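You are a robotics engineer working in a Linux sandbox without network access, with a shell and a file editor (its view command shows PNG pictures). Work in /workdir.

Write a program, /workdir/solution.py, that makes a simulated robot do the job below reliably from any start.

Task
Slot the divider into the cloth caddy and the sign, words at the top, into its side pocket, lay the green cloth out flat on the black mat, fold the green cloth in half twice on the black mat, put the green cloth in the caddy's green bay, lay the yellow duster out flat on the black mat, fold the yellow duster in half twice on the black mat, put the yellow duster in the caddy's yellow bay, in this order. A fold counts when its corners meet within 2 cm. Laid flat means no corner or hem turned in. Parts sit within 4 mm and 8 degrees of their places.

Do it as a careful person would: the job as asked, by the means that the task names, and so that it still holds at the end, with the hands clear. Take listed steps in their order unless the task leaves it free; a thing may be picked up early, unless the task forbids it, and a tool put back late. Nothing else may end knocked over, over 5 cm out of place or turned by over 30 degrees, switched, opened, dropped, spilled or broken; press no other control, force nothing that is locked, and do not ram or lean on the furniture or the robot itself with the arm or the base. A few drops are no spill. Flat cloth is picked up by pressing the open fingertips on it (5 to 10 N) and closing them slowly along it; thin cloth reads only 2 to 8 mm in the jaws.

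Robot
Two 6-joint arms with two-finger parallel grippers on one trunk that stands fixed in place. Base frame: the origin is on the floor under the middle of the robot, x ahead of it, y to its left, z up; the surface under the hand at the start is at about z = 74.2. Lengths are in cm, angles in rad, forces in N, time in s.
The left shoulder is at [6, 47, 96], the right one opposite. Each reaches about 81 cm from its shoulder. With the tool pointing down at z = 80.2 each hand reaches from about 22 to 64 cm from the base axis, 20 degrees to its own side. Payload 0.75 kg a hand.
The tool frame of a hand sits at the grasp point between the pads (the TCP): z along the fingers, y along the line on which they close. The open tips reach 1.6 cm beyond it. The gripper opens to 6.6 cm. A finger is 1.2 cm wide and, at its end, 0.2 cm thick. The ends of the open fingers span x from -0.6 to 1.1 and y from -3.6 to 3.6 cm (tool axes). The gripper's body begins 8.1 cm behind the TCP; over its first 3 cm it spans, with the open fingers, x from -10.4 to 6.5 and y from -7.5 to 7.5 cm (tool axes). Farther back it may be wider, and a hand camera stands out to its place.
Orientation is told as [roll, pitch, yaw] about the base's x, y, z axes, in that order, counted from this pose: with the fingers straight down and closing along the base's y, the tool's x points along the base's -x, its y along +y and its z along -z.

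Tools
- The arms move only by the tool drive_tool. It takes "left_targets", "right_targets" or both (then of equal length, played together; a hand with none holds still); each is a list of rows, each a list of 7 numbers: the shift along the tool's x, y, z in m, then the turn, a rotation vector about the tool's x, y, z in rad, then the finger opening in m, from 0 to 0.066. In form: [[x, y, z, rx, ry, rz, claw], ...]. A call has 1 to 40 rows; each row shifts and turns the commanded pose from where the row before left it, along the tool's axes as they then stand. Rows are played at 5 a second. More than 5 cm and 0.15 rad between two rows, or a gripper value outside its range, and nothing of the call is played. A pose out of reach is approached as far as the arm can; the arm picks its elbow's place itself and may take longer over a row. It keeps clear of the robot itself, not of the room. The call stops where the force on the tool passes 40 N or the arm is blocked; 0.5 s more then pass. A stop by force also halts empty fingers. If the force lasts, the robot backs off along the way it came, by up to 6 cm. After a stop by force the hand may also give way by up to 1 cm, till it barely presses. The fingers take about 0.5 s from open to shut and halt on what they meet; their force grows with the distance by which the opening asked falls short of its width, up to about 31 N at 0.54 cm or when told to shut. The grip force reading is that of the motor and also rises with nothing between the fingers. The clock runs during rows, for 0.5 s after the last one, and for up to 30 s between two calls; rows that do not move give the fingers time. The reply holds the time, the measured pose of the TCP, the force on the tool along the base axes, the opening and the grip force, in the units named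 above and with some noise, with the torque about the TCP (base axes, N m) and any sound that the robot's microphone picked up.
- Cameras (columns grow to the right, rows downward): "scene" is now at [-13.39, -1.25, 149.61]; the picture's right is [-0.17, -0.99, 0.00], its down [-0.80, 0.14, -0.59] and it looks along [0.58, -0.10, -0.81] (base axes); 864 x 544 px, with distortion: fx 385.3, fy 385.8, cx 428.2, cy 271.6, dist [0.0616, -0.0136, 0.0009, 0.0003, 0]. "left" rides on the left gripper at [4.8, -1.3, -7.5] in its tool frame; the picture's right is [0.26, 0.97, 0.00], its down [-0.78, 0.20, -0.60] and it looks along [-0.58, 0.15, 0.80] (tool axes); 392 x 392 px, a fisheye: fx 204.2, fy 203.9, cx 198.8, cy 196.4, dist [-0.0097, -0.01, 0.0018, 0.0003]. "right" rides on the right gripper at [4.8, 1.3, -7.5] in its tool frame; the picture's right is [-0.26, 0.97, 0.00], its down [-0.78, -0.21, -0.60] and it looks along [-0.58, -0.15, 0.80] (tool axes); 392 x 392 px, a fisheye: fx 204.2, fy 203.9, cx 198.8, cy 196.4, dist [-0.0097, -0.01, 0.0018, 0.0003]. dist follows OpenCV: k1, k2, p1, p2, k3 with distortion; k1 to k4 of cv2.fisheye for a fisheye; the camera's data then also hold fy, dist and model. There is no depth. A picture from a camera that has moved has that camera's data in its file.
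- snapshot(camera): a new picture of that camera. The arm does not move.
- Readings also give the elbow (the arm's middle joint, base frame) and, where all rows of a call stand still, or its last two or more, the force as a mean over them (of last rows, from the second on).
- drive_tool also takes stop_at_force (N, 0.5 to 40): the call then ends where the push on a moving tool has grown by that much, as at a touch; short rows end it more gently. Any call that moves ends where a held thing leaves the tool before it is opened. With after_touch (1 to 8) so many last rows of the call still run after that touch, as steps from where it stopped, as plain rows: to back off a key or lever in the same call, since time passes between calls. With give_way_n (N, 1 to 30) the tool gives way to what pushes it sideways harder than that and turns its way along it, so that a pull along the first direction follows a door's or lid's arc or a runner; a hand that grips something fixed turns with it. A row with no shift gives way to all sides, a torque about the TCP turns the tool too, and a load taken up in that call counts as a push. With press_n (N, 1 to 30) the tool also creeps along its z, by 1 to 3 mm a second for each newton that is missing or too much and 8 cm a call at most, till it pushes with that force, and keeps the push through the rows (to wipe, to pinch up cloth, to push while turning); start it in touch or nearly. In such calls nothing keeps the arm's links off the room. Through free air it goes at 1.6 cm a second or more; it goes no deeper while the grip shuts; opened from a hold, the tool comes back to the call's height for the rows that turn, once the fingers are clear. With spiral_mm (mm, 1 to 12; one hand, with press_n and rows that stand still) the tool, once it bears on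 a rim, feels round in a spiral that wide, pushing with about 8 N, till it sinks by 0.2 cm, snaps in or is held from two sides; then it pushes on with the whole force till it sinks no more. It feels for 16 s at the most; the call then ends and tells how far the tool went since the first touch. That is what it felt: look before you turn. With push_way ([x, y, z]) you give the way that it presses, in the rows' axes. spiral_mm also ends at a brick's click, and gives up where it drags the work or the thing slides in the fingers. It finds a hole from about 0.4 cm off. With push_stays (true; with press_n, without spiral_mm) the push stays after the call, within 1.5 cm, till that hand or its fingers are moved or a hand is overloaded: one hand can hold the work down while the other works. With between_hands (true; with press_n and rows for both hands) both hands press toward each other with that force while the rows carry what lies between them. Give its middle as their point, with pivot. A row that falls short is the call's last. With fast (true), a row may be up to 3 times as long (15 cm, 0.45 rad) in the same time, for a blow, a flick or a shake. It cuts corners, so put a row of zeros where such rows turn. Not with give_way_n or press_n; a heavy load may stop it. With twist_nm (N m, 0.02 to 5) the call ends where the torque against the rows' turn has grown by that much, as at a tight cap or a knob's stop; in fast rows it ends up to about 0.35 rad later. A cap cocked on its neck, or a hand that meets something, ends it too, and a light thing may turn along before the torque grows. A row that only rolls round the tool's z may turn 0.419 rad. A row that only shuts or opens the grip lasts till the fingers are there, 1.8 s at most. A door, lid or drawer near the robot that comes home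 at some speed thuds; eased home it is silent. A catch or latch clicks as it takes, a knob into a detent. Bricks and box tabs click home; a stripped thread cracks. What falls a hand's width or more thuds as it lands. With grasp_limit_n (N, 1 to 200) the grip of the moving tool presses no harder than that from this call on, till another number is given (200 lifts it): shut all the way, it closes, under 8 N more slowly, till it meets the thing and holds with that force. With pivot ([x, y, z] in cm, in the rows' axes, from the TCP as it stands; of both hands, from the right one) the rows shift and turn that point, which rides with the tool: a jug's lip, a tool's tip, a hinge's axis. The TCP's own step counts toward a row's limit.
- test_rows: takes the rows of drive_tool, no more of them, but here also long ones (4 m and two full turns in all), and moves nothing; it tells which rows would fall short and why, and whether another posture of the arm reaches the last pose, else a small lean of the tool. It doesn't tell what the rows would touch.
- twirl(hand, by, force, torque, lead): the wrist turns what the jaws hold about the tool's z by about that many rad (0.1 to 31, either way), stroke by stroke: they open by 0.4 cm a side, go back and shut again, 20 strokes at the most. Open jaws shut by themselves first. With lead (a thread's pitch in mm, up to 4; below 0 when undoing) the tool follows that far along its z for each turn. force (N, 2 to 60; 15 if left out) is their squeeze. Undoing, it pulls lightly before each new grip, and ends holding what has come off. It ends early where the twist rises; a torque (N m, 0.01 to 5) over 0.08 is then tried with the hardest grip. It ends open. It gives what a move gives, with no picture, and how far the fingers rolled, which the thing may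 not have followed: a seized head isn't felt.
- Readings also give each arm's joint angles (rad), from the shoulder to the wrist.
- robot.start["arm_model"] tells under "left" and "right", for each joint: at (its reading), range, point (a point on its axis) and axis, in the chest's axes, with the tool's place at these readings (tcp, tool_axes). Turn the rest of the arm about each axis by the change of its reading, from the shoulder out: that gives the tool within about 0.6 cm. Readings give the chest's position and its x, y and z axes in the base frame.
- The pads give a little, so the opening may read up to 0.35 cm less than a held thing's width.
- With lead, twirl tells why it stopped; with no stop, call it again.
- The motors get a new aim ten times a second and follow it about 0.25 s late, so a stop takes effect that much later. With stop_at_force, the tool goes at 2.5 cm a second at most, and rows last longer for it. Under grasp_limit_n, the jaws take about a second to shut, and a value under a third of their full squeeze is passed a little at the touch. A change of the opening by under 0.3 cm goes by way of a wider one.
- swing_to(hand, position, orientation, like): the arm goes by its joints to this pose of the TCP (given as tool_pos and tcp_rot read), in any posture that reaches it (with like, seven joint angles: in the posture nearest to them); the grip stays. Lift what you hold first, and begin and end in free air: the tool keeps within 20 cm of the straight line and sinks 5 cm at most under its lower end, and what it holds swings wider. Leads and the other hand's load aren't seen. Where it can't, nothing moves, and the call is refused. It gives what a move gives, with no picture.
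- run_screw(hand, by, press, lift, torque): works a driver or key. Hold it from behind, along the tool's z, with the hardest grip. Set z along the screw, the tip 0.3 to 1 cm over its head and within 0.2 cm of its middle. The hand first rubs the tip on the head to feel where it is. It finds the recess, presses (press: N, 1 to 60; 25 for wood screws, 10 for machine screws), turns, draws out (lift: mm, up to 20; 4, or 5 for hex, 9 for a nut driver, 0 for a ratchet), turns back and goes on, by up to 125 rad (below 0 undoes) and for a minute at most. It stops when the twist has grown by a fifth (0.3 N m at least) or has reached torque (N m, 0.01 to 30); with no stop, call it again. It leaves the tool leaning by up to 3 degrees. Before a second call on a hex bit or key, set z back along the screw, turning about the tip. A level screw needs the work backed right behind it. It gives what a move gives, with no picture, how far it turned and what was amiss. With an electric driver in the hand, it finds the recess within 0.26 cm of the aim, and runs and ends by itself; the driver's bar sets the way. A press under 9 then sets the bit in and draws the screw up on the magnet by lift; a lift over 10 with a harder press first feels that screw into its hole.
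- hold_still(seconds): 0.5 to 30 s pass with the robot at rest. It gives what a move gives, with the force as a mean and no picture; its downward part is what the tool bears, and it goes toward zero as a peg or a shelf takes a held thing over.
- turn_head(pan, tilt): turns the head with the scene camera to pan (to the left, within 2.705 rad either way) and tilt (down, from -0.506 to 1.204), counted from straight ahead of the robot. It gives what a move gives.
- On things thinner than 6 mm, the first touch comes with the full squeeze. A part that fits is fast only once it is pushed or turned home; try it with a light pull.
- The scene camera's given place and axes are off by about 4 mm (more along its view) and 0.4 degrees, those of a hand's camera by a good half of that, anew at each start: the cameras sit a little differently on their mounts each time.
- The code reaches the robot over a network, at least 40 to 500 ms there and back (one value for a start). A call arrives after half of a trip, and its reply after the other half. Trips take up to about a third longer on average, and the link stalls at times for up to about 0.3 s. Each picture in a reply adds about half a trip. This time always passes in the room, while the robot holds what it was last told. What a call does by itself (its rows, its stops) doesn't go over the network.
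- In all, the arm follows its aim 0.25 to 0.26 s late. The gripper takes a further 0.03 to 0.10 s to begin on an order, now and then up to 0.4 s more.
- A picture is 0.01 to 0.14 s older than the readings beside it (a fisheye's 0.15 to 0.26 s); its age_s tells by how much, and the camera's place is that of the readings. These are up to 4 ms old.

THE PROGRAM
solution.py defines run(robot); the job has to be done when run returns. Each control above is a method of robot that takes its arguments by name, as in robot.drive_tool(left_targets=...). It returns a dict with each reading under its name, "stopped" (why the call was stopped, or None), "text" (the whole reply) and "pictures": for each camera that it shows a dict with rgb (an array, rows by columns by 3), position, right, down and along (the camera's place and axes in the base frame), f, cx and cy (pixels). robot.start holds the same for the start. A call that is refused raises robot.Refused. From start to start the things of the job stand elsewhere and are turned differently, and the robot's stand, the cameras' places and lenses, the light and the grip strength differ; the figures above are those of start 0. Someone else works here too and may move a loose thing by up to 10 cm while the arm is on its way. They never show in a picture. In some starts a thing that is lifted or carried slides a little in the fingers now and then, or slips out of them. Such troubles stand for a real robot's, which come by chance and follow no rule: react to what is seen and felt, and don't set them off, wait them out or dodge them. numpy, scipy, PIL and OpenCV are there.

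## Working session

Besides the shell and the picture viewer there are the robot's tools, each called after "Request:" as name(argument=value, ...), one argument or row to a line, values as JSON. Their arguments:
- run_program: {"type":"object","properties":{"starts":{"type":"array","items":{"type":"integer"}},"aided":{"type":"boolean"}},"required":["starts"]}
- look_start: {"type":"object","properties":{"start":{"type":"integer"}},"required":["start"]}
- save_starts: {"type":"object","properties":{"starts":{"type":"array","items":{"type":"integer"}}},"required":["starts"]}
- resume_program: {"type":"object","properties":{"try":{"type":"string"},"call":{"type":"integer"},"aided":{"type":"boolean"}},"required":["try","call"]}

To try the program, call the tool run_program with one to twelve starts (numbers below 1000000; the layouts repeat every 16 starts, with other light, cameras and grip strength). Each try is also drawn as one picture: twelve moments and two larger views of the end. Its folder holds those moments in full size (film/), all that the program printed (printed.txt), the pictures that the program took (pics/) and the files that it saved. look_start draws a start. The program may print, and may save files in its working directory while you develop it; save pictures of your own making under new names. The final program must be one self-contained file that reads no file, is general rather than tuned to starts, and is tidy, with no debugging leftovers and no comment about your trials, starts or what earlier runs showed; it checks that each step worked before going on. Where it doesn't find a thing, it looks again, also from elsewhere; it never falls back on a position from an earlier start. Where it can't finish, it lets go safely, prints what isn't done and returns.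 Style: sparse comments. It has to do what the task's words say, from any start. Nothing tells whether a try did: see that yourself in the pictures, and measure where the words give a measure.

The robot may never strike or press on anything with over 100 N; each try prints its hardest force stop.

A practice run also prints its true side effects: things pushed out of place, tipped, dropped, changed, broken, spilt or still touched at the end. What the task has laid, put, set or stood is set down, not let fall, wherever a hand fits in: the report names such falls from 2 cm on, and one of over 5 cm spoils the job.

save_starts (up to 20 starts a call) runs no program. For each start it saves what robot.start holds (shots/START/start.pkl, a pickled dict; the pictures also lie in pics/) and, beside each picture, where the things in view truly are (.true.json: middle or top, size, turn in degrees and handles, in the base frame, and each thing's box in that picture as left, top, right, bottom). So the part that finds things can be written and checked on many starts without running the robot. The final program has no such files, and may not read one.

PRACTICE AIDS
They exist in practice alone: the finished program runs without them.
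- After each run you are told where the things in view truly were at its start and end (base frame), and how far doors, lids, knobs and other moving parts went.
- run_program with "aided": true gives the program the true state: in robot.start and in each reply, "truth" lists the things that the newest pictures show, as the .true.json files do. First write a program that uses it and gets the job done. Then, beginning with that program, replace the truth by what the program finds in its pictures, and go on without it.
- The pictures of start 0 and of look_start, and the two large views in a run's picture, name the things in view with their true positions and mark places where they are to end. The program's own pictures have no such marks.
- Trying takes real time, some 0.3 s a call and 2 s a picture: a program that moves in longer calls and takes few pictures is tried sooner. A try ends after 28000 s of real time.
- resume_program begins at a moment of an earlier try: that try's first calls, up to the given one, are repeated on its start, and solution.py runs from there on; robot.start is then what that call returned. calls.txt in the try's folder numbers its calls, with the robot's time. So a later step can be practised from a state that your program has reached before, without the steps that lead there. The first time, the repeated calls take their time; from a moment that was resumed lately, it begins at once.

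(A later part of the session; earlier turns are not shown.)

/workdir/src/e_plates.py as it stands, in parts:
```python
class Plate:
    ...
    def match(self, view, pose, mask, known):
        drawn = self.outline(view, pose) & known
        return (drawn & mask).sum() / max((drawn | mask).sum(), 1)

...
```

View /workdir/v/a.png

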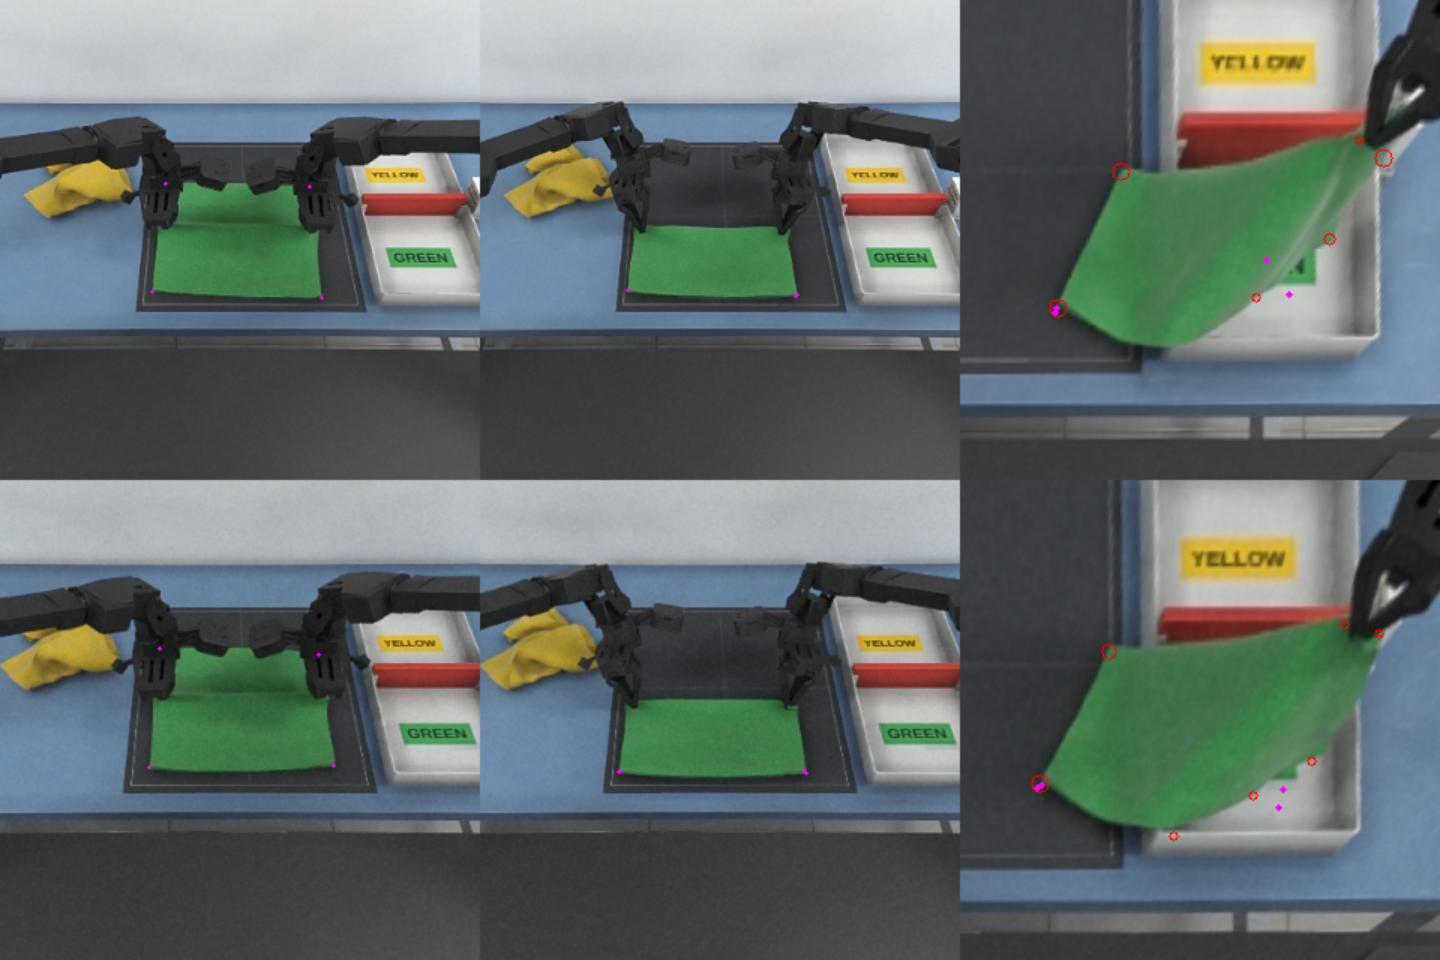

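```bash
cd /workdir; python - <<'E'
import cv2,glob,numpy as np
ims=[]
for s in (112,123):
    d=f'runs/089_start{s}/'
    fs=sorted(glob.glob(d+'pics/*_right.png'))
    fs=[f for f in fs if int(f.split('/')[-1][:3])>(186 if s==112 else 170)][:5]
    print(fs)
    ims.append(np.hstack([cv2.imread(f) for f in fs]))
cv2.imwrite('v/a.png',np.vstack(ims))
E
grep -n -E "^M y|^M   mish|LOOK" runs/089_start116/log.txt | cut -c1-200 | tail -22
```

```text
['runs/089_start112/pics/209_right.png', 'runs/089_start112/pics/225_right.png', 'runs/089_start112/pics/240_right.png', 'runs/089_start112/pics/256_right.png', 'runs/089_start112/pics/271_right.png']
['runs/089_start123/pics/171_right.png', 'runs/089_start123/pics/193_right.png', 'runs/089_start123/pics/208_right.png', 'runs/089_start123/pics/224_right.png', 'runs/089_start123/pics/239_right.png']
119:LOOK 266 t 615.6 wall 1043 held [] area 0.71 (0.67, [[34.9, -7.4, 74.7], [58.2, -21.4, 75.5], [45.0, 1.1, 75.0], [49.2, 15.6, 74.3]])
132:LOOK 285 t 660.1 wall 1105 held [] area 1.01 (1.0, [[29.5, -18.4, 74.7], [56.7, -19.4, 74.5], [57.3, 8.5, 74.8], [29.6, 8.8, 74.5]])
144:LOOK 309 t 710.6 wall 1185 held [] area 0.52 (0.52, [[31.1, -18.1, 75.3], [31.5, -18.5, 74.5], [30.2, 9.1, 74.5], [29.7, 9.1, 75.0]])
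156:LOOK 336 t 772.6 wall 1311 held [] area 0.29 (0.29, [[32.3, 2.8, 75.6], [29.6, -0.2, 75.6], [30.2, 0.9, 75.2], [31.4, 1.8, 74.7]])
166:LOOK 356 t 815.5 wall 1387 held [] area 0.29 (0.28, [[28.4, -6.6, 75.9], [27.6, -11.3, 75.6], [27.2, -8.3, 75.6], [27.0, -8.0, 75.1]])
180:LOOK 379 t 861.5 wall 1471 held [] area 0.3 (0.31, [[58.2, 31.0, 74.1], [60.7, 19.9, 74.1], [59.5, 19.0, 77.2], [52.8, 35.1, 74.2]])
185:LOOK 391 t 898.8 wall 1530 held ['left'] area 0.38 (0.39, [[35.4, 1.9, 74.3], [34.0, 17.9, 76.3], [41.0, 24.9, 76.5], [43.2, 11.5, 75.0]])
194:LOOK 407 t 941.0 wall 1614 held ['left', 'right'] area 0.45 (0.41, [[53.4, -20.7, 74.5], [49.9, 2.5, 74.3], [56.1, 7.6, 76.4], [36.9, -1.2, 74.3]])
199:M   mishap 418 the cloth slipped
200:LOOK 421 t 978.2 wall 1687 held ['right'] area 0.51 (0.48, [[53.4, -21.1, 74.4], [50.0, 1.5, 74.3], [57.8, 5.6, 74.3], [36.3, -2.0, 74.3]])
206:LOOK 438 t 1024.2 wall 1785 held [] area 0.83 (0.83, [[57.7, -16.1, 74.6], [38.3, -19.4, 74.3], [33.4, 7.4, 74.3], [55.4, 8.4, 75.3]])
217:LOOK 455 t 1064.5 wall 1842 held [] area 0.96 (0.97, [[55.3, -20.1, 75.6], [30.4, -17.7, 74.3], [30.5, 8.9, 74.5], [56.7, 5.9, 75.7]])
220:M y flat0 455 t1064 open 0.97 sides [26.  25.  26.6 26.4] z [1.4 0.1 0.3 1.5] box [27.7 27.8] at [-4.5  0.7]
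224:LOOK 464 t 1086.7 wall 1866 held [] area 0.96 (0.98, [[55.3, -20.1, 75.6], [29.1, -17.9, 74.3], [30.5, 8.9, 74.5], [56.7, 5.9, 75.7]])
227:M y flat1 464 t1086 open 0.98 sides [26.  26.3 26.8 26.4] z [1.4 0.1 0.3 1.5] box [27.7 27.9] at [-4.8  0.7]
235:LOOK 483 t 1128.9 wall 1947 held [] area 0.39 (0.24, [[37.2, 21.2, 74.3], [37.1, 21.7, 74.5], [36.7, 37.2, 81.5], [39.9, 36.3, 81.5]])
237:M y f1 483 t1128 WORST 3.3 [ 3.2 -0.9  0. ] [-0.1  0.5  0.2] box [17.2 26.3] at [-10.   35.6]
242:M   mishap 485 the cloth is not where it was seen
243:LOOK 489 t 1143.3 wall 1979 held [] area 0.41 (0.24, [[37.2, 21.2, 74.3], [37.0, 21.7, 74.4], [36.9, 37.2, 81.6], [38.5, 34.1, 81.3]])
248:LOOK 500 t 1176.2 wall 2054 held ['left'] area 0.33 (0.36, [[30.7, 7.5, 74.3], [33.3, 5.7, 74.3], [42.8, 28.2, 74.1], [44.2, 23.7, 74.8]])
255:LOOK 518 t 1224.6 wall 2164 held [] area 0.34 (0.31, [[56.1, -18.7, 75.9], [57.5, -19.0, 76.3], [49.2, 5.8, 74.3], [55.8, -3.5, 74.3]])
260:LOOK 530 t 1254.7 wall 2212 held ['left'] area 0.4 (0.4, [[30.2, -2.6, 75.8], [40.7, 7.3, 74.8], [37.3, 32.2, 76.0], [41.0, 12.1, 74.3]])
```

View /workdir/v/a.png

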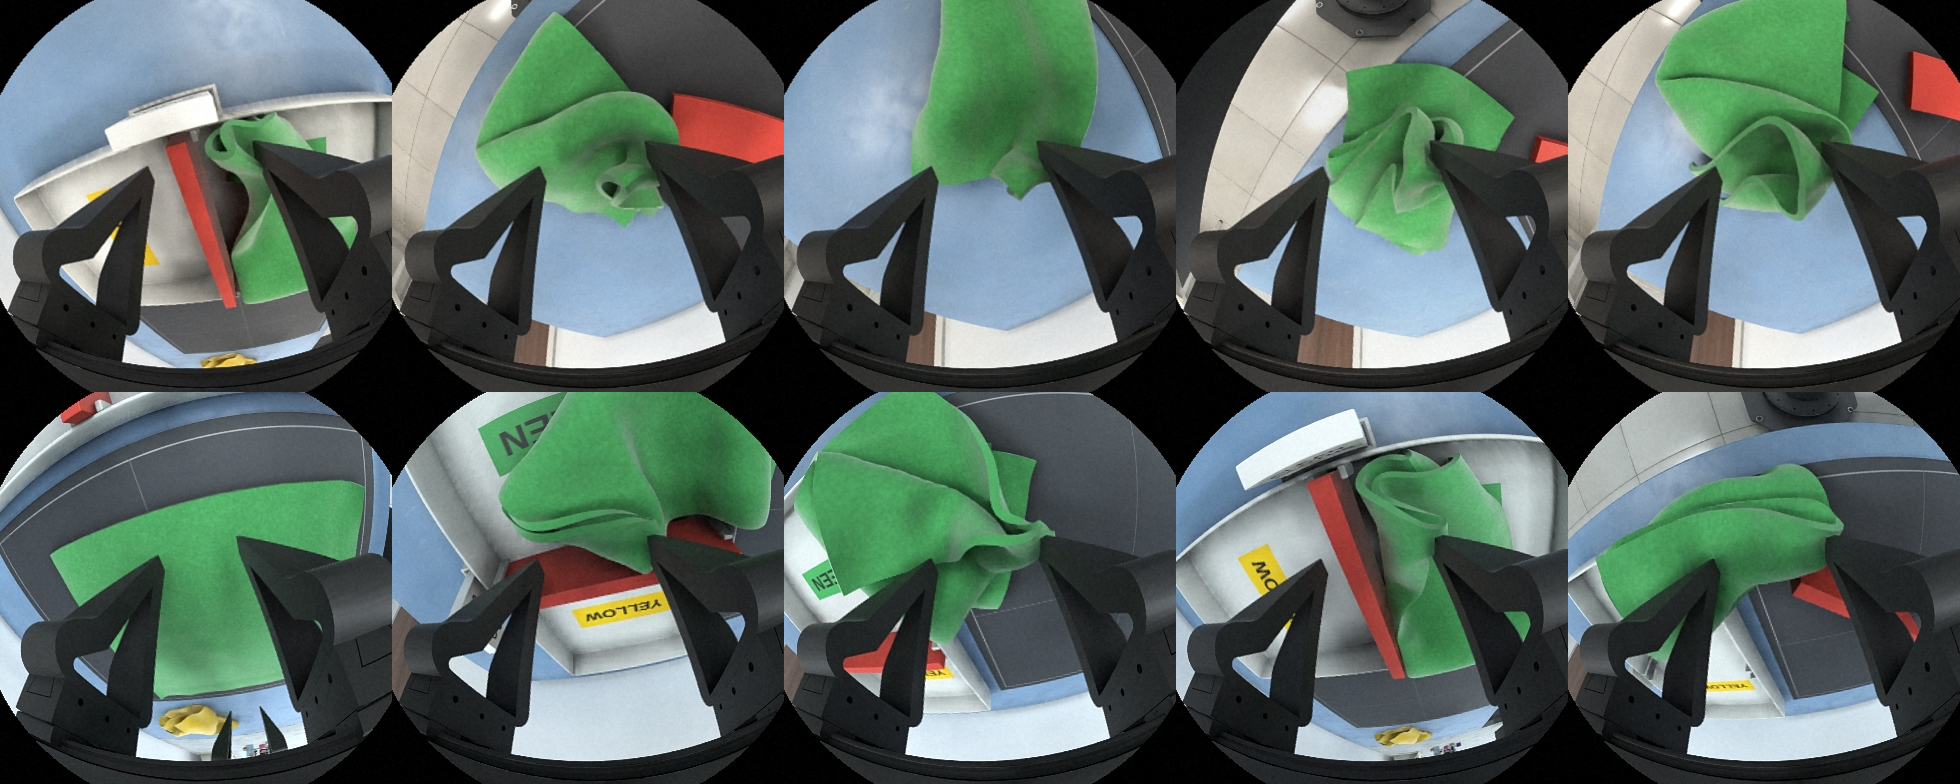

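```bash
cd /workdir; cat > dev/x13.py <<'E'
import glob,re,sys
import numpy as np
n1=n2=0
for d in sorted(glob.glob('runs/0[5-9]*_start*')):
    try: L=open(d+'/log.txt').read().split('\n')
    except: continue
    prev=False
    for i,l in enumerate(L):
        m=re.match(r'LOOK (\d+) t ([\d.]+).*held \[\] area \S+ \([\d.]+, (\[\[.*\]\])\)',l)
        if l.startswith('LOOK'):
            hi=bool(m) and max(c[2] for c in eval(m[3]))>80.3
            if hi and not prev:
                print(d,m[1],m[3]); 
                for q in [x for x in L[max(0,i-9):i] if 'pinched' in x or x.startswith('M ')][-3:]: print('      ',q[:150])
            prev=hi
    n1+=sum(' f1 ' in l for l in L); n2+=sum(' f2 ' in l for l in L)
print(n1,n2)
E
python dev/x13.py
```

```text
runs/050_start77 237 [[31.9, 22.0, 74.3], [51.0, 28.2, 74.1], [29.1, 35.6, 82.6], [35.4, 33.1, 82.5]]
          pinched left 0.48 at [35.77 12.38] [-0.05  0.18  0.24] [ 0.4  0.  12.4] 409.6
          pinched right 0.27 at [33.17  9.48] [0.13 0.08 0.55] [ 0.   0.8 11.3] 439.8
runs/088_start107 625 [[31.3, 23.2, 74.1], [30.7, 23.6, 74.1], [28.5, 25.0, 74.1], [38.1, 37.7, 93.6]]
       M   AGAIN
          pinched left 0.48 at [30.61 -5.83] [0.62 0.25 0.38] [ 0.   1.4 12.5] 1088.6
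       M   mishap 621 the cloth slipped
runs/089_start112 176 [[34.1, -16.7, 75.6], [34.5, -16.9, 74.9], [39.1, -37.0, 81.8], [35.8, -39.1, 81.3]]
       M   short [0.58 0.38 1.22 0.8 ]
          pinched left 0.4 at [43.03  7.06] [-0.14 -0.11  0.1 ] [-0.7 -1.1 12.8] 307.8
          pinched right 0.34 at [ 42.34 -16.74] [-0.44 -0.34  0.28] [ 0.3  1.3 10.6] 307.8
runs/089_start114 471 [[27.7, 26.4, 74.1], [30.5, 33.0, 77.8], [37.2, 29.9, 87.3], [30.7, 29.7, 74.1]]
       M   mishap 465 the cloth is not where it was seen
       M   mishap 467 the cloth slipped
runs/089_start114 487 [[34.1, 40.8, 74.1], [36.3, 37.5, 76.8], [30.9, 31.7, 86.6], [41.4, 25.6, 74.1]]
       M   mishap 467 the cloth slipped
          pinched left 0.45 at [29.27 29.16] [ 0.18 -0.05  0.28] [ 1.6 -0.7 11.8] 1025.8
runs/089_start114 520 [[32.9, 17.7, 74.6], [29.0, 30.6, 77.5], [32.9, 28.7, 87.1], [41.5, 25.5, 74.3]]
       M   mishap 501 the cloth is not where it was seen
          pinched left 0.87 at [40.25 37.25] [-0.36 -0.27 -0.51] [ 0.9 -0.1 12.8] 1097.2
runs/089_start116 483 [[37.2, 21.2, 74.3], [37.1, 21.7, 74.5], [36.7, 37.2, 81.5], [39.9, 36.3, 81.5]]
       M   short [1.   0.88 0.85 0.47]
          pinched left 0.23 at [43.89  6.22] [-0.08 -0.02  0.24] [ 2.9 -3.5 12.5] 1108.1
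          pinched right 0.21 at [ 42.   -17.02] [ 0.29 -0.02  0.23] [-0.4  0.  12.1] 1108.1
runs/089_start119 177 [[38.0, -35.5, 94.5], [54.4, -34.4, 74.7], [49.7, -9.7, 74.5], [25.6, -23.2, 74.3]]
          pinched left 0.4 at [53.16  8.84] [-0.37 -0.81  0.41] [-3.6  3.6 11.9] 284.8
          pinched right 0.23 at [ 56.13 -15.8 ] [-0.5   0.74  0.64] [-3.6 -0.6 14.7] 284.8
runs/089_start123 159 [[35.8, -40.4, 82.0], [34.1, -40.0, 81.4], [36.0, -16.9, 75.6], [36.3, -17.3, 74.5]]
       M   short [0.9  0.8  0.55 0.35]
          pinched left 0.38 at [44.6   6.55] [-0.35  0.01  0.35] [-1.9 -0.2 13. ] 339.4
          pinched right 0.73 at [ 44.6 -17.3] [-0.08  0.01  0.3 ] [-1.8  0.  11.6] 339.4
132 151
```

```bash
cd /workdir; ls dev/old; diff -r dev/old/src_0630 src | grep -v "^[<>] *$" | cut -c1-200 | head -150; ls runs | sed 's/_start.*//' | uniq -c | tail -12
```

```text
a_geom.py
b_edges.py
c_arm.py
d_world.py
e_plates.py
f_outline.py
g_hands.py
g_hands2.py
h_spread.py
h_spread2.py
i_fold.py
i_fold2.py
src_0024
src_0110
src_0415
src_0440
src_0630
src_0740
diff -r dev/old/src_0630/e_plates.py src/e_plates.py
6c6
<     def __init__(self, name, size, colour, seat, mouth, holds, bite):
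---
>     def __init__(self, name, size, colour, seat=None, mouth=0.0, holds=(), bite=0.0, feet=()):
8c8
<         self.seat, self.mouth, self.holds, self.bite = seat, mouth, holds, bite
---
>         self.seat, self.mouth, self.holds, self.bite, self.feet = seat, mouth, holds, bite, feet
36a37,45
>     def worded(self, view, pose):
>         """The pose with its z towards the words, where the picture tells."""
>         eye = unit(pose.inverse() @ view.pos)
>         patch = np.array([[x, np.sign(eye[1]) * self.size[1] / 2, z] for x in np.linspace(-1.7, 1.7, 12) for z in np.linspace(0.8, 2.8, 9)])
>         grey = np.where(view.classes & (WHITE | DARK | TABLE), np.log(view.rgb.mean(-1) + 5), np.nan).astype(np.float32)
>         top, bottom = (np.std(sample(grey, view.project(pose @ (patch * [1, 1, end])))) for end in (1, -1))
>         P('   worded', round(eye[1], 2), round(top, 3), round(bottom, 3))
>         return pose @ OVER if abs(eye[1]) > 0.3 and bottom > 1.5 * top + 0.02 else pose
44a54
> OVER = Pose(np.zeros(3), turn([0, np.pi, 0]))
52,53c62,64
<         self.divider = Plate("divider", (17.8, 1.2, 5.0), RED, level((0, 0), 2.7, np.pi / 2), 3.8, (-3.2, -4.2, -5.2), 0.7)
<         self.sign = Plate("sign", (5.0, 1.2, 7.0), WHITE, level((0, -10.32), 3.7, 0.0), 2.8, (0.0, -0.8), 0.2)
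---
>         self.divider = Plate("divider", (17.8, 1.2, 5.0), RED, level((0, 0), 2.7, np.pi / 2), 3.8, (-3.2, -4.2, -5.2), 0.7,
>                              ((3, 0, 0), (-3, 0, 0)))
>         self.sign = Plate("sign", (5.0, 1.2, 7.0), WHITE, level((0, -10.32), 3.7, 0.0), 2.8, (0.0, -0.8), 0.2, ((0, 0, -2),))
62c73
<             mask &= ~Plate("caddy", np.add(TRAY_SIZE, (1.5, 3.5, 0.5)), WHITE, None, 0, (), 0).outline(view, tray)
---
>             mask &= ~Plate("caddy", np.add(TRAY_SIZE, (1.5, 3.5, 0.5)), WHITE).outline(view, tray)
87c98
<         return best[1]
---
>         return plate.worded(view, best[1]) if best[1] and plate is self.sign else best[1]
173c184
<             if plate.pose is None or abs(plate.pose.axes[2, 1]) > 0.5:
---
>             if plate.pose is None or plate.pose.axes[2, 2] < 0.8:
255c266
<             if self.misplaced(plate, view.tool @ held, seat) < 0.8:
---
>             if self.misplaced(plate, view.tool @ held, seat) < 0.8 or attempt and arm.pose.pos[2] - target.pos[2] < depth - 1.1:
296c307,358
<     def place(self, plate):
---
>     def loose_grasps(self, arm, plate):
>         """Ways of taking a fallen plate that leave its top edge free for the other hand, the best first."""
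>         pose, found = plate.pose, []
>         lying = abs(pose.axes[2, 1]) > 0.5
>         across = pose.axes[:, 2 * (plate is self.divider) if lying else 1]
>         z = max(pose.pos[2] + np.abs(pose.axes[2]) @ plate.size / 2 - 2.0, SURFACE + 0.1)
>         for foot, half, lean in product(plate.feet, (0, np.pi), LEANS):
>             grasp = tips_at(at(pose @ foot, z), hand_axes(angle_of(left_of(across)) + half, lean), OPEN if lying else 3.6)
>             if arm.reaches(grasp, grasp.raised(5), slack=0.2):
>                 crowded = max(1 - self.clearance(arm, grasp, plate), 0)
>                 found += [(abs(lean) + 0.3 * abs(arm.roll(grasp)) + crowded, grasp)] * (crowded < 1.2)
>         return [grasp for _, grasp in sorted(found, key=lambda f: f[0])]
>     def meeting(self, arm, plate, held):
>         """Poses in which the other hand takes the plate by its top edge, and the plate's pose in that hand."""
>         other, grasps, best = self.rig.other(arm), [], (np.inf, None)
>         for pose, yaw, lean in product((held, held @ OVER)[:1 + (plate is self.divider)], (0, np.pi), (0, 0.3, -0.3)):
>             grasp = Pose(at(plate.holds[0] * heading(yaw), plate.size[2] / 2 - plate.bite - 0.2), hand_axes(yaw, lean))
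>             if gap((arm, Pose(np.zeros(3), grip=OPEN)), (other, (pose @ grasp).opened(5.0))) > 1.0:
>                 grasps.append((pose @ grasp, grasp.inverse(), abs(lean)))
>         for x, yaw, lean, cant in product((37, 42), np.arange(-3, 3, 0.4), np.arange(-0.6, 1.5, 0.25), np.arange(-0.8, 0.9, 0.2)):
>             giving = Pose([x, 0, SURFACE + 19], hand_axes(yaw, lean, cant), 0.0)
>             for grasp, taken, cost in grasps if arm.slack(giving) > 1.5 else ():
>                 taking = (giving @ grasp).opened(5.0)
>                 for hand, pose in ((arm, giving), (other, taking)):
>                     cost += 4 * (1 + pose.axes[2, 2]) ** 2 + 0.4 * hand.side * pose.axes[1, 2]
>                 if cost < best[0] and min(other.slack(taking.shifted(-back * taking.axes[:, 2])) for back in (0, 7)) > 1.5:
>                     best = cost, (giving, taking, taken)
>         return best[1]
>     def hand_over(self, arm, plate, giving, taking, taken):
>         rig, other = self.rig, self.rig.other(arm)
>         rig.move({arm: giving}, 12)
>         rig.move({other: [taking.shifted(-7 * taking.axes[:, 2] + 10 * other.side * np.eye(3)[1]), taking.shifted(-7 * taking.axes[:, 2])]}, 15)
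>         rig.settle(arm, other)
>         DBG_plate(self, other, 'meet')
>         rig.move({other: taking}, 5, stop_at_force=12)
>         rig.grip({other: 0.0}, 4, rest=2)
>         if not self.holding(other):
>             rig.move({other: [other.goal.opened(5.0), other.goal.shifted(-7 * taking.axes[:, 2], 5.0)]}, 8)
>             rig.park(other)
>             return False
>         rig.grip({arm: min(arm.width + 2, OPEN)}, 4)
>         rig.move({arm: arm.goal.shifted(-7 * giving.axes[:, 2])}, 8)
>         rig.park(arm)
>         held = self.in_hand(other, plate, taken)[0]
>         if held is not None:
>             self.stand_on_mat(other, plate, held)
>         return True
>     def stand_up(self, plate):
>         """Stands a fallen plate on the mat; one that cannot be handed over is laid there."""
298c360,392
<         for _ in range(6):
---
>         arm = rig.right if self.loose_grasps(rig.right, plate) else rig.left
>         own = np.zeros(6)
>         for height in (7, 5):
>             grasps = self.loose_grasps(arm, plate)
>             if not grasps:
>                 return
>             self.approach(arm, grasps[0].raised(height))
>             rig.settle(arm)
>             view = self.world.close_up(arm)
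>             plate.pose, own = self.find(plate, view) or plate.pose, view.tool.twist_to(arm.pose)
>             DBG_plate(self, arm, 'loose', view, plate)
>         grasp = (self.loose_grasps(arm, plate) or grasps)[0].twisted(own)
>         rig.move({arm: grasp.raised(3)}, 6, stop_at_force=10)
>         rig.settle(arm, within=0.15)
>         rig.move({arm: grasp.raised(-0.3)}, 2.5, stop_at_force=8)
>         rig.grip({arm: 0.0}, 4, rest=2)
>         held, width = arm.pose.inverse() @ plate.pose.twisted(own), arm.width
>         rig.move({arm: arm.goal.raised(3)}, 6)
>         rig.move({arm: arm.reaching(arm.goal.tip + 7 * UP, arm.goal.facing)}, 10)
>         P('M   loose', arm.name, width, arm.width, held.pos)
>         if arm.width < 0.6:
>             return
>         gripped = np.abs(held.axes[1]) @ plate.size
>         meeting = abs(arm.width - gripped) < 0.6 and self.meeting(arm, plate, Pose(held.pos * [1, 0, 1], held.axes))
>         if not meeting or not self.hand_over(arm, plate, *meeting):
>             down = arm.reaching(at(self.world.mat.pos + [-8, 0, 0], SURFACE), -arm.side * 0.9, cant=0.5 * self.holding(arm), grip=0.0)
>             rig.move({arm: [down.raised(14), down.raised(9)]}, 12)
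>             rig.move({arm: down}, 2.5, stop_at_force=6)
>             rig.grip({arm: OPEN}, 4)
>     def place(self, plate):
>         rig, world = self.rig, self.world
>         for attempt in range(9):
300c394
<             P(plate.name, None if plate.pose is None else (plate.pose.pos, np.degrees(plate.pose.yaw), plate.pose.axes[2]))
---
>             P('M', plate.name, ROBOT[0].n, ROBOT[0].time, None if plate.pose is None else (plate.pose.pos, round(np.degrees(plate.pose.yaw)), plate.pose.axes[2]), {k: v for k, v in T(('red divider',
302,303c396,401
<                 continue
<             seat = self.world.caddy @ plate.seat
---
>                 world.glance((-0.4, 0.4)[attempt % 2], 0.15)
>                 self.look()
>                 world.glance(0.0, 0.0)
>                 if plate.pose is None:
>                     continue
>             seat = world.caddy @ plate.seat
305c403
<                 self.world.fitted.append(plate)
---
>                 world.fitted.append(plate)
307,312c405,415
<             arm = rig.right if self.grasps(rig.right, plate, plate.pose) else rig.left
      1 078
      1 079
      1 080
      1 081
      1 082
      1 083
      1 084
      1 085
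     12 086
      1 087
     12 088
     12 089
```

```bash
cd /workdir; sed -n '/LOOK 4[3-9]/,$p' runs/089_start114/log.txt | cut -c1-220 | head -50; echo; sed -n '/LOOK 1[4-6]/,$p' runs/089_start119/log.txt | cut -c1-220 | head -50
```

```text
LOOK 434 t 910.5 wall 1607 held [] area 0.3 (0.31, [[58.2, 41.0, 74.1], [60.7, 29.9, 74.1], [59.5, 29.0, 77.2], [52.8, 45.1, 74.2]])
     [((51.7, 24.9), 91, 0.76), ((60.9, 28.6), 145, 0.0), ((65.9, 35.1), 123, 0.09), ((65.4, 38.8), 138, 0.01), ((59.2, 43.1), 95, 0.23), ((52.1, 45.3), 89, 0.77), ((46.8, 40.1), 115, 0.25)]
   square 0.297 [19.14 17.19] [0.52 5.29 5.97 2.43] False
   locate left [-0.18 -0.12] [0. 0.] 0 0.01 1250
   pinched left 0.62 at [53.24 25.17] [-0.09  0.23 -0.05] [-2.6  2.3 13. ] 931.2
LOOK 445 t 943.0 wall 1659 held ['left'] area 0.44 (0.45, [[32.9, 6.4, 74.5], [33.5, 20.2, 75.1], [34.9, 29.7, 75.4], [46.2, 11.3, 74.3]])
     [((27.7, 12.1), 125, 0.09), ((32.5, 6.6), 87, 0.84), ((45.7, 11.7), 88, 0.92), ((46.4, 28.5), 127, 0.06), ((40.3, 35.9), 132, 0.02), ((36.9, 36.8), 94, 0.47)]
   locate right [0.   0.12] [-0.03 -0.08] 43 0.013 1381
   pinched right 0.28 at [33.52  7.7 ] [-0.44  0.12  0.4 ] [-3.1 -1.9 12.1] 964.3
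   span 29.7 29.8
   span 31.7 31.3
   span 33.7 32.4
   spread 31.8 hem False leading [-0.41  1.  ] middle 2.807818508654491
LOOK 461 t 981.3 wall 1730 held ['left', 'right'] area 0.44 (0.41, [[53.1, -15.0, 76.2], [46.0, 5.2, 74.5], [48.3, 12.5, 74.9], [37.8, 5.4, 74.3]])
     [((37.3, 5.6), 85, 0.67), ((52.8, -13.9), 78, 0.34), ((55.5, -12.5), 113, 0.05), ((57.9, -4.2), 144, 0.0), ((56.8, 16.7), 126, 0.07), ((54.1, 18.9), 109, 0.35), ((51.3, 17.7), 140, 0.01), ((48.7, 13.0), 149, 0.0)]
   locate left [-2.64  1.02] [0.   0.05] 77 0.18 1302
M   mishap 465 the cloth is not where it was seen
   ! 467 995.8 ['stopped in row 9 (right hand): the held thing left the tool; the commanded pose is now the measured one']
M   mishap 467 the cloth slipped
LOOK 471 t 1002.2 wall 1775 held [] area 0.3 (0.16, [[27.7, 26.4, 74.1], [30.5, 33.0, 77.8], [37.2, 29.9, 87.3], [30.7, 29.7, 74.1]])
     [((27.1, 27.1), 52, 0.02), ((36.5, 29.1), 141, 0.0), ((47.7, 37.6), 163, 0.0), ((52.3, 46.4), 58, 0.02), ((27.9, 35.3), 140, 0.0)]
   square 0.301 [31.28 10.95] [3.86 2.08 6.82 1.1 ] False
   locate left [ 0.12 -0.18] [0. 0.] 0 0.133 1365
   pinched left 0.45 at [29.27 29.16] [ 0.18 -0.05  0.28] [ 1.6 -0.7 11.8] 1025.8
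LOOK 483 t 1038.2 wall 1863 held ['left'] area 0.22 (0.19, [[35.3, 38.0, 76.8], [40.8, 30.5, 74.2], [34.0, 31.1, 74.3], [42.8, 22.9, 74.3]])
     [((35.9, 25.1), 132, 0.0), ((40.6, 20.5), 99, 0.37), ((45.7, 22.3), 139, 0.01), ((49.3, 29.1), 118, 0.16), ((41.8, 36.5), 141, 0.0), ((36.6, 36.7), 124, 0.04)]
LOOK 487 t 1045.6 wall 1879 held [] area 0.27 (0.19, [[34.1, 40.8, 74.1], [36.3, 37.5, 76.8], [30.9, 31.7, 86.6], [41.4, 25.6, 74.1]])
     [((33.5, 30.8), 151, 0.0), ((39.3, 22.9), 94, 0.45), ((43.9, 25.5), 132, 0.02), ((49.9, 46.3), 46, 0.0), ((34.1, 40.9), 15, 0.0), ((31.3, 34.2), 75, 0.39)]
   square 0.271 [25.03 14.47] [5.61 2.28 0.75 9.84] False
   locate left [-2.64 -0.06] [0. 0.] 0 0.328 1292
M   mishap 489 the cloth is not where it was seen
LOOK 493 t 1058.2 wall 1905 held [] area 0.29 (0.19, [[34.2, 40.9, 74.1], [35.7, 38.2, 76.4], [30.4, 33.2, 86.3], [41.4, 25.7, 74.1]])
     [((33.0, 30.7), 144, 0.0), ((39.2, 23.0), 96, 0.51), ((43.1, 24.9), 129, 0.03), ((49.9, 46.5), 52, 0.0), ((34.1, 41.6), 34, 0.0), ((29.9, 34.9), 80, 0.32)]
   square 0.291 [25.19 15.22] [5.43 1.68 0.79 9.85] False
   locate left [-0.42  0.3 ] [0. 0.] 0 0.286 1267
M   mishap 495 the cloth is not where it was seen
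LOOK 499 t 1068.1 wall 1928 held [] area 0.29 (0.19, [[34.3, 41.0, 74.2], [35.9, 38.1, 76.4], [30.2, 33.0, 86.4], [41.4, 25.8, 74.1]])
     [((31.9, 30.9), 122, 0.04), ((39.2, 23.0), 93, 0.46), ((43.2, 25.1), 126, 0.07), ((49.9, 46.2), 57, 0.03), ((34.8, 41.2), 49, 0.01), ((30.1, 35.5), 78, 0.29)]
   square 0.289 [24.94 15.75] [ 5.47  1.71  0.65 10.41] False
   locate left [-1.5   1.14] [0. 0.] 0 0.256 1283
M   mishap 501 the cloth is not where it was seen
LOOK 505 t 1077.8 wall 1950 held [] area 0.28 (0.19, [[34.3, 41.1, 74.2], [36.1, 37.7, 76.5], [29.9, 32.9, 86.7], [41.3, 25.8, 74.1]])
     [((31.6, 30.7), 101, 0.42), ((39.3, 23.1), 93, 0.55), ((42.8, 25.1), 133, 0.02), ((50.2, 47.2), 32, 0.0), ((34.5, 41.4), 38, 0.0), ((30.2, 35.9), 74, 0.18)]
   square 0.279 [25.77 15.62] [ 5.35  1.68  0.15 11.14] False
   pinched left 0.87 at [40.25 37.25] [-0.36 -0.27 -0.51] [ 0.9 -0.1 12.8] 1097.2
LOOK 516 t 1108.2 wall 2037 held ['left'] area 0.29 (0.31, [[35.7, 14.7, 74.3], [30.3, 24.2, 75.3], [37.8, 31.5, 76.8], [41.8, 20.6, 74.4]])
     [((29.0, 18.3), 121, 0.15), ((34.5, 15.1), 103, 0.62), ((44.1, 23.0), 98, 0.67), ((41.2, 36.1), 105, 0.3), ((36.5, 39.5), 49, 0.0)]
LOOK 520 t 1115.5 wall 2055 held [] area 0.32 (0.25, [[32.9, 17.7, 74.6], [29.0, 30.6, 77.5], [32.9, 28.7, 87.1], [41.5, 25.5, 74.3]])
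     [((28.2, 23.1), 127, 0.07), ((33.0, 18.1), 75, 0.38), ((43.7, 28.3), 94, 0.83), ((44.8, 36.8), 160, 0.0), ((49.8, 46.8), 44, 0.0), ((28.2, 26.6), 153, 0.0)]
   square 0.323 [31.94 12.6 ] [4.11 0.05 7.48 2.69] False

LOOK 156 t 266.2 wall 445 held [] area 0.99 (1.0, [[56.2, -16.7, 75.0], [53.4, 10.9, 74.5], [25.9, 8.0, 74.3], [29.5, -19.0, 74.5]])
     [((27.7, -10.6), 161, 0.0), ((28.9, -19.8), 90, 0.78), ((56.3, -17.3), 87, 0.84), ((52.8, 10.3), 97, 0.72), ((47.5, 10.2), 164, 0.0), ((25.2, 7.4), 82, 0.78)]
   square 0.989 [28.52 28.25] [1.   0.36 0.77 0.43] False
   hem 1.72 [ 56.25 -17.3 ] [52.8  10.29]
   hem 1.66 [25.2   7.35] [ 28.89 -19.81]
   hem 1.63 [ 28.89 -19.81] [ 56.25 -17.3 ]
   locate left [-0.3 -0.3] [ 0.03 -0.04] 98 0.016 1383
   locate right [-0.36  0.18] [0. 0.] 0 0.016 1363
   ! 165 280.5 ['stopped in row 10 (left hand): the held thing left the tool; the commanded pose is now the measured one']
   ! 166 281.4 ['stopped in row 2 (left hand): the held thing left the tool; the commanded pose is now the measured one']
   pinched left 0.4 at [53.16  8.84] [-0.37 -0.81  0.41] [-3.6  3.6 11.9] 284.8
   pinched right 0.23 at [ 56.13 -15.8 ] [-0.5   0.74  0.64] [-3.6 -0.6 14.7] 284.8
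   span 24.4 22.9
   spread 22.3 hem True leading [1. 1.] middle -5.563979395292475
LOOK 177 t 305.3 wall 528 held [] area 0.76 (0.7, [[38.0, -35.5, 94.5], [54.4, -34.4, 74.7], [49.7, -9.7, 74.5], [25.6, -23.2, 74.3]])
     [((34.7, -34.4), 42, 0.01), ((40.8, -39.9), 128, 0.06), ((50.0, -46.6), 141, 0.0), ((52.9, -46.8), 80, 0.46), ((54.4, -34.7), 177, 0.0), ((58.5, -28.8), 87, 0.54), ((49.3, -10.2), 88, 0.77), ((25.4, -24.0), 95, 0.84
   square 0.761 [34.06 27.5 ] [ 9.44 12.2   1.12  0.51] False
   hem 1.65 [ 49.27 -10.16] [ 25.36 -24.  ]
   hem 0.65 [ 58.53 -28.78] [ 49.27 -10.16]
   pinched right 0.74 at [ 45.25 -17.  ] [ 0.11 -0.6  -0.02] [-0.1 -0.1 12.7] 319.3
LOOK 191 t 335.5 wall 597 held [] area 0.33 (0.33, [[39.5, -17.7, 74.9], [43.5, 4.2, 75.0], [37.5, -6.4, 74.5], [31.6, -9.8, 74.5]])
     [((31.6, -9.6), 142, 0.0), ((33.1, -17.9), 85, 0.33), ((39.6, -18.1), 78, 0.18), ((41.5, -13.4), 133, 0.01), ((43.0, -1.4), 164, 0.0), ((43.6, 4.5), 105, 0.4), ((34.9, 8.9), 106, 0.43), ((30.5, 5.1), 129, 0.05)]
   square 0.33 [26.28 13.11] [5.43 1.14 2.82 2.5 ] True
   locate left [-0.3   0.12] [-0.25 -0.1 ] 97 0.016 1420
   pinched left 0.8 at [ 32.32 -10.93] [0.81 0.13 0.87] [-0.3  4.5 13.3] 355.6
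LOOK 202 t 364.7 wall 654 held ['left'] area 0.33 (0.32, [[44.3, 28.3, 74.3], [36.9, 26.0, 74.4], [24.0, 13.9, 72.2], [35.4, 32.7, 75.8]])
     [((21.9, 12.6), 71, 0.2), ((38.9, 25.5), 161, 0.0), ((44.7, 28.4), 75, 0.42), ((41.5, 32.0), 120, 0.11), ((35.6, 35.8), 86, 0.04)]
LOOK 206 t 371.6 wall 667 held [] area 0.35 (0.33, [[43.6, 28.9, 74.3], [33.5, 22.6, 74.4], [24.9, 15.0, 66.4], [33.5, 30.4, 77.7]])
     [((21.3, 13.5), 59, 0.14), ((32.7, 22.3), 165, 0.0), ((38.7, 23.5), 111, 0.34), ((42.7, 29.1), 168, 0.0), ((45.0, 33.3), 68, 0.29), ((23.5, 30.8), 150, 0.0)]
   square 0.345 [29.91 13.85] [6.83 0.12 4.03 6.64] False
   locate left [ 0.   -0.12] [0. 0.] 0 0.017 1229
   pinched left 0.61 at [39.58 24.72] [-0.17  0.09  0.22] [-2.8  0.3 14.5] 392.4
LOOK 218 t 404.9 wall 723 held ['left'] area 0.57 (0.57, [[34.9, 17.6, 75.3], [46.4, 3.4, 74.7], [31.0, 8.4, 74.5], [40.5, 27.9, 74.2]])
     [((25.2, 9.3), 97, 0.81), ((46.2, 2.9), 95, 0.81), ((49.7, 16.1), 115, 0.29), ((36.3, 33.5), 77, 0.41)]
   locate right [-0.42  0.06] [0. 0.] 0 0.011 1448
   pinched right 0.34 at [46.91  4.26] [-0.6   0.74  0.68] [-5.6 -5.1 12.6] 421.7
   span 29.8 30.2
   span 31.8 31.9
   span 33.8 33.2
   span 35.8 34.4
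   spread 33.8 hem False leading [0.33 1.  ] middle -5.563979395292475
LOOK 233 t 439.8 wall 782 held ['left', 'right'] area 0.54 (0.52, [[42.3, 0.8, 76.2], [52.1, -21.6, 76.6], [33.3, -6.1, 74.9], [51.4, 4.9, 74.4]])
     [((32.5, -6.8), 84, 0.48), ((51.8, -23.1), 52, 0.02), ((54.0, 5.0), 163, 0.0), ((51.8, 10.8), 55, 0.01), ((41.1, 6.7), 137, 0.01)]
   locate left [-0.48 -0.3 ] [-0.26 -0.01] 93 0.024 1352
   pinched left 0.67 at [33.75 -7.63] [0.7  0.3  0.32] [ 0.1  0.4 13.7] 465.2
   span 25.2 24.2
   spread 23.6 hem True leading [-1.    0.95] middle -5.563979395292475
LOOK 251 t 484.7 wall 852 held [] area 0.89 (0.88, [[32.2, -13.6, 74.5], [59.0, -17.5, 75.0], [58.8, 6.7, 74.6], [31.3, 7.4, 74.5]])
     [((31.5, -17.2), 91, 0.54), ((59.7, -19.0), 62, 0.08), ((58.5, 6.2), 98, 0.73), ((30.9, 7.1), 92, 0.67)]
   square 0.891 [26.38 29.27] [2.46 0.21 1.63 0.47] True
```

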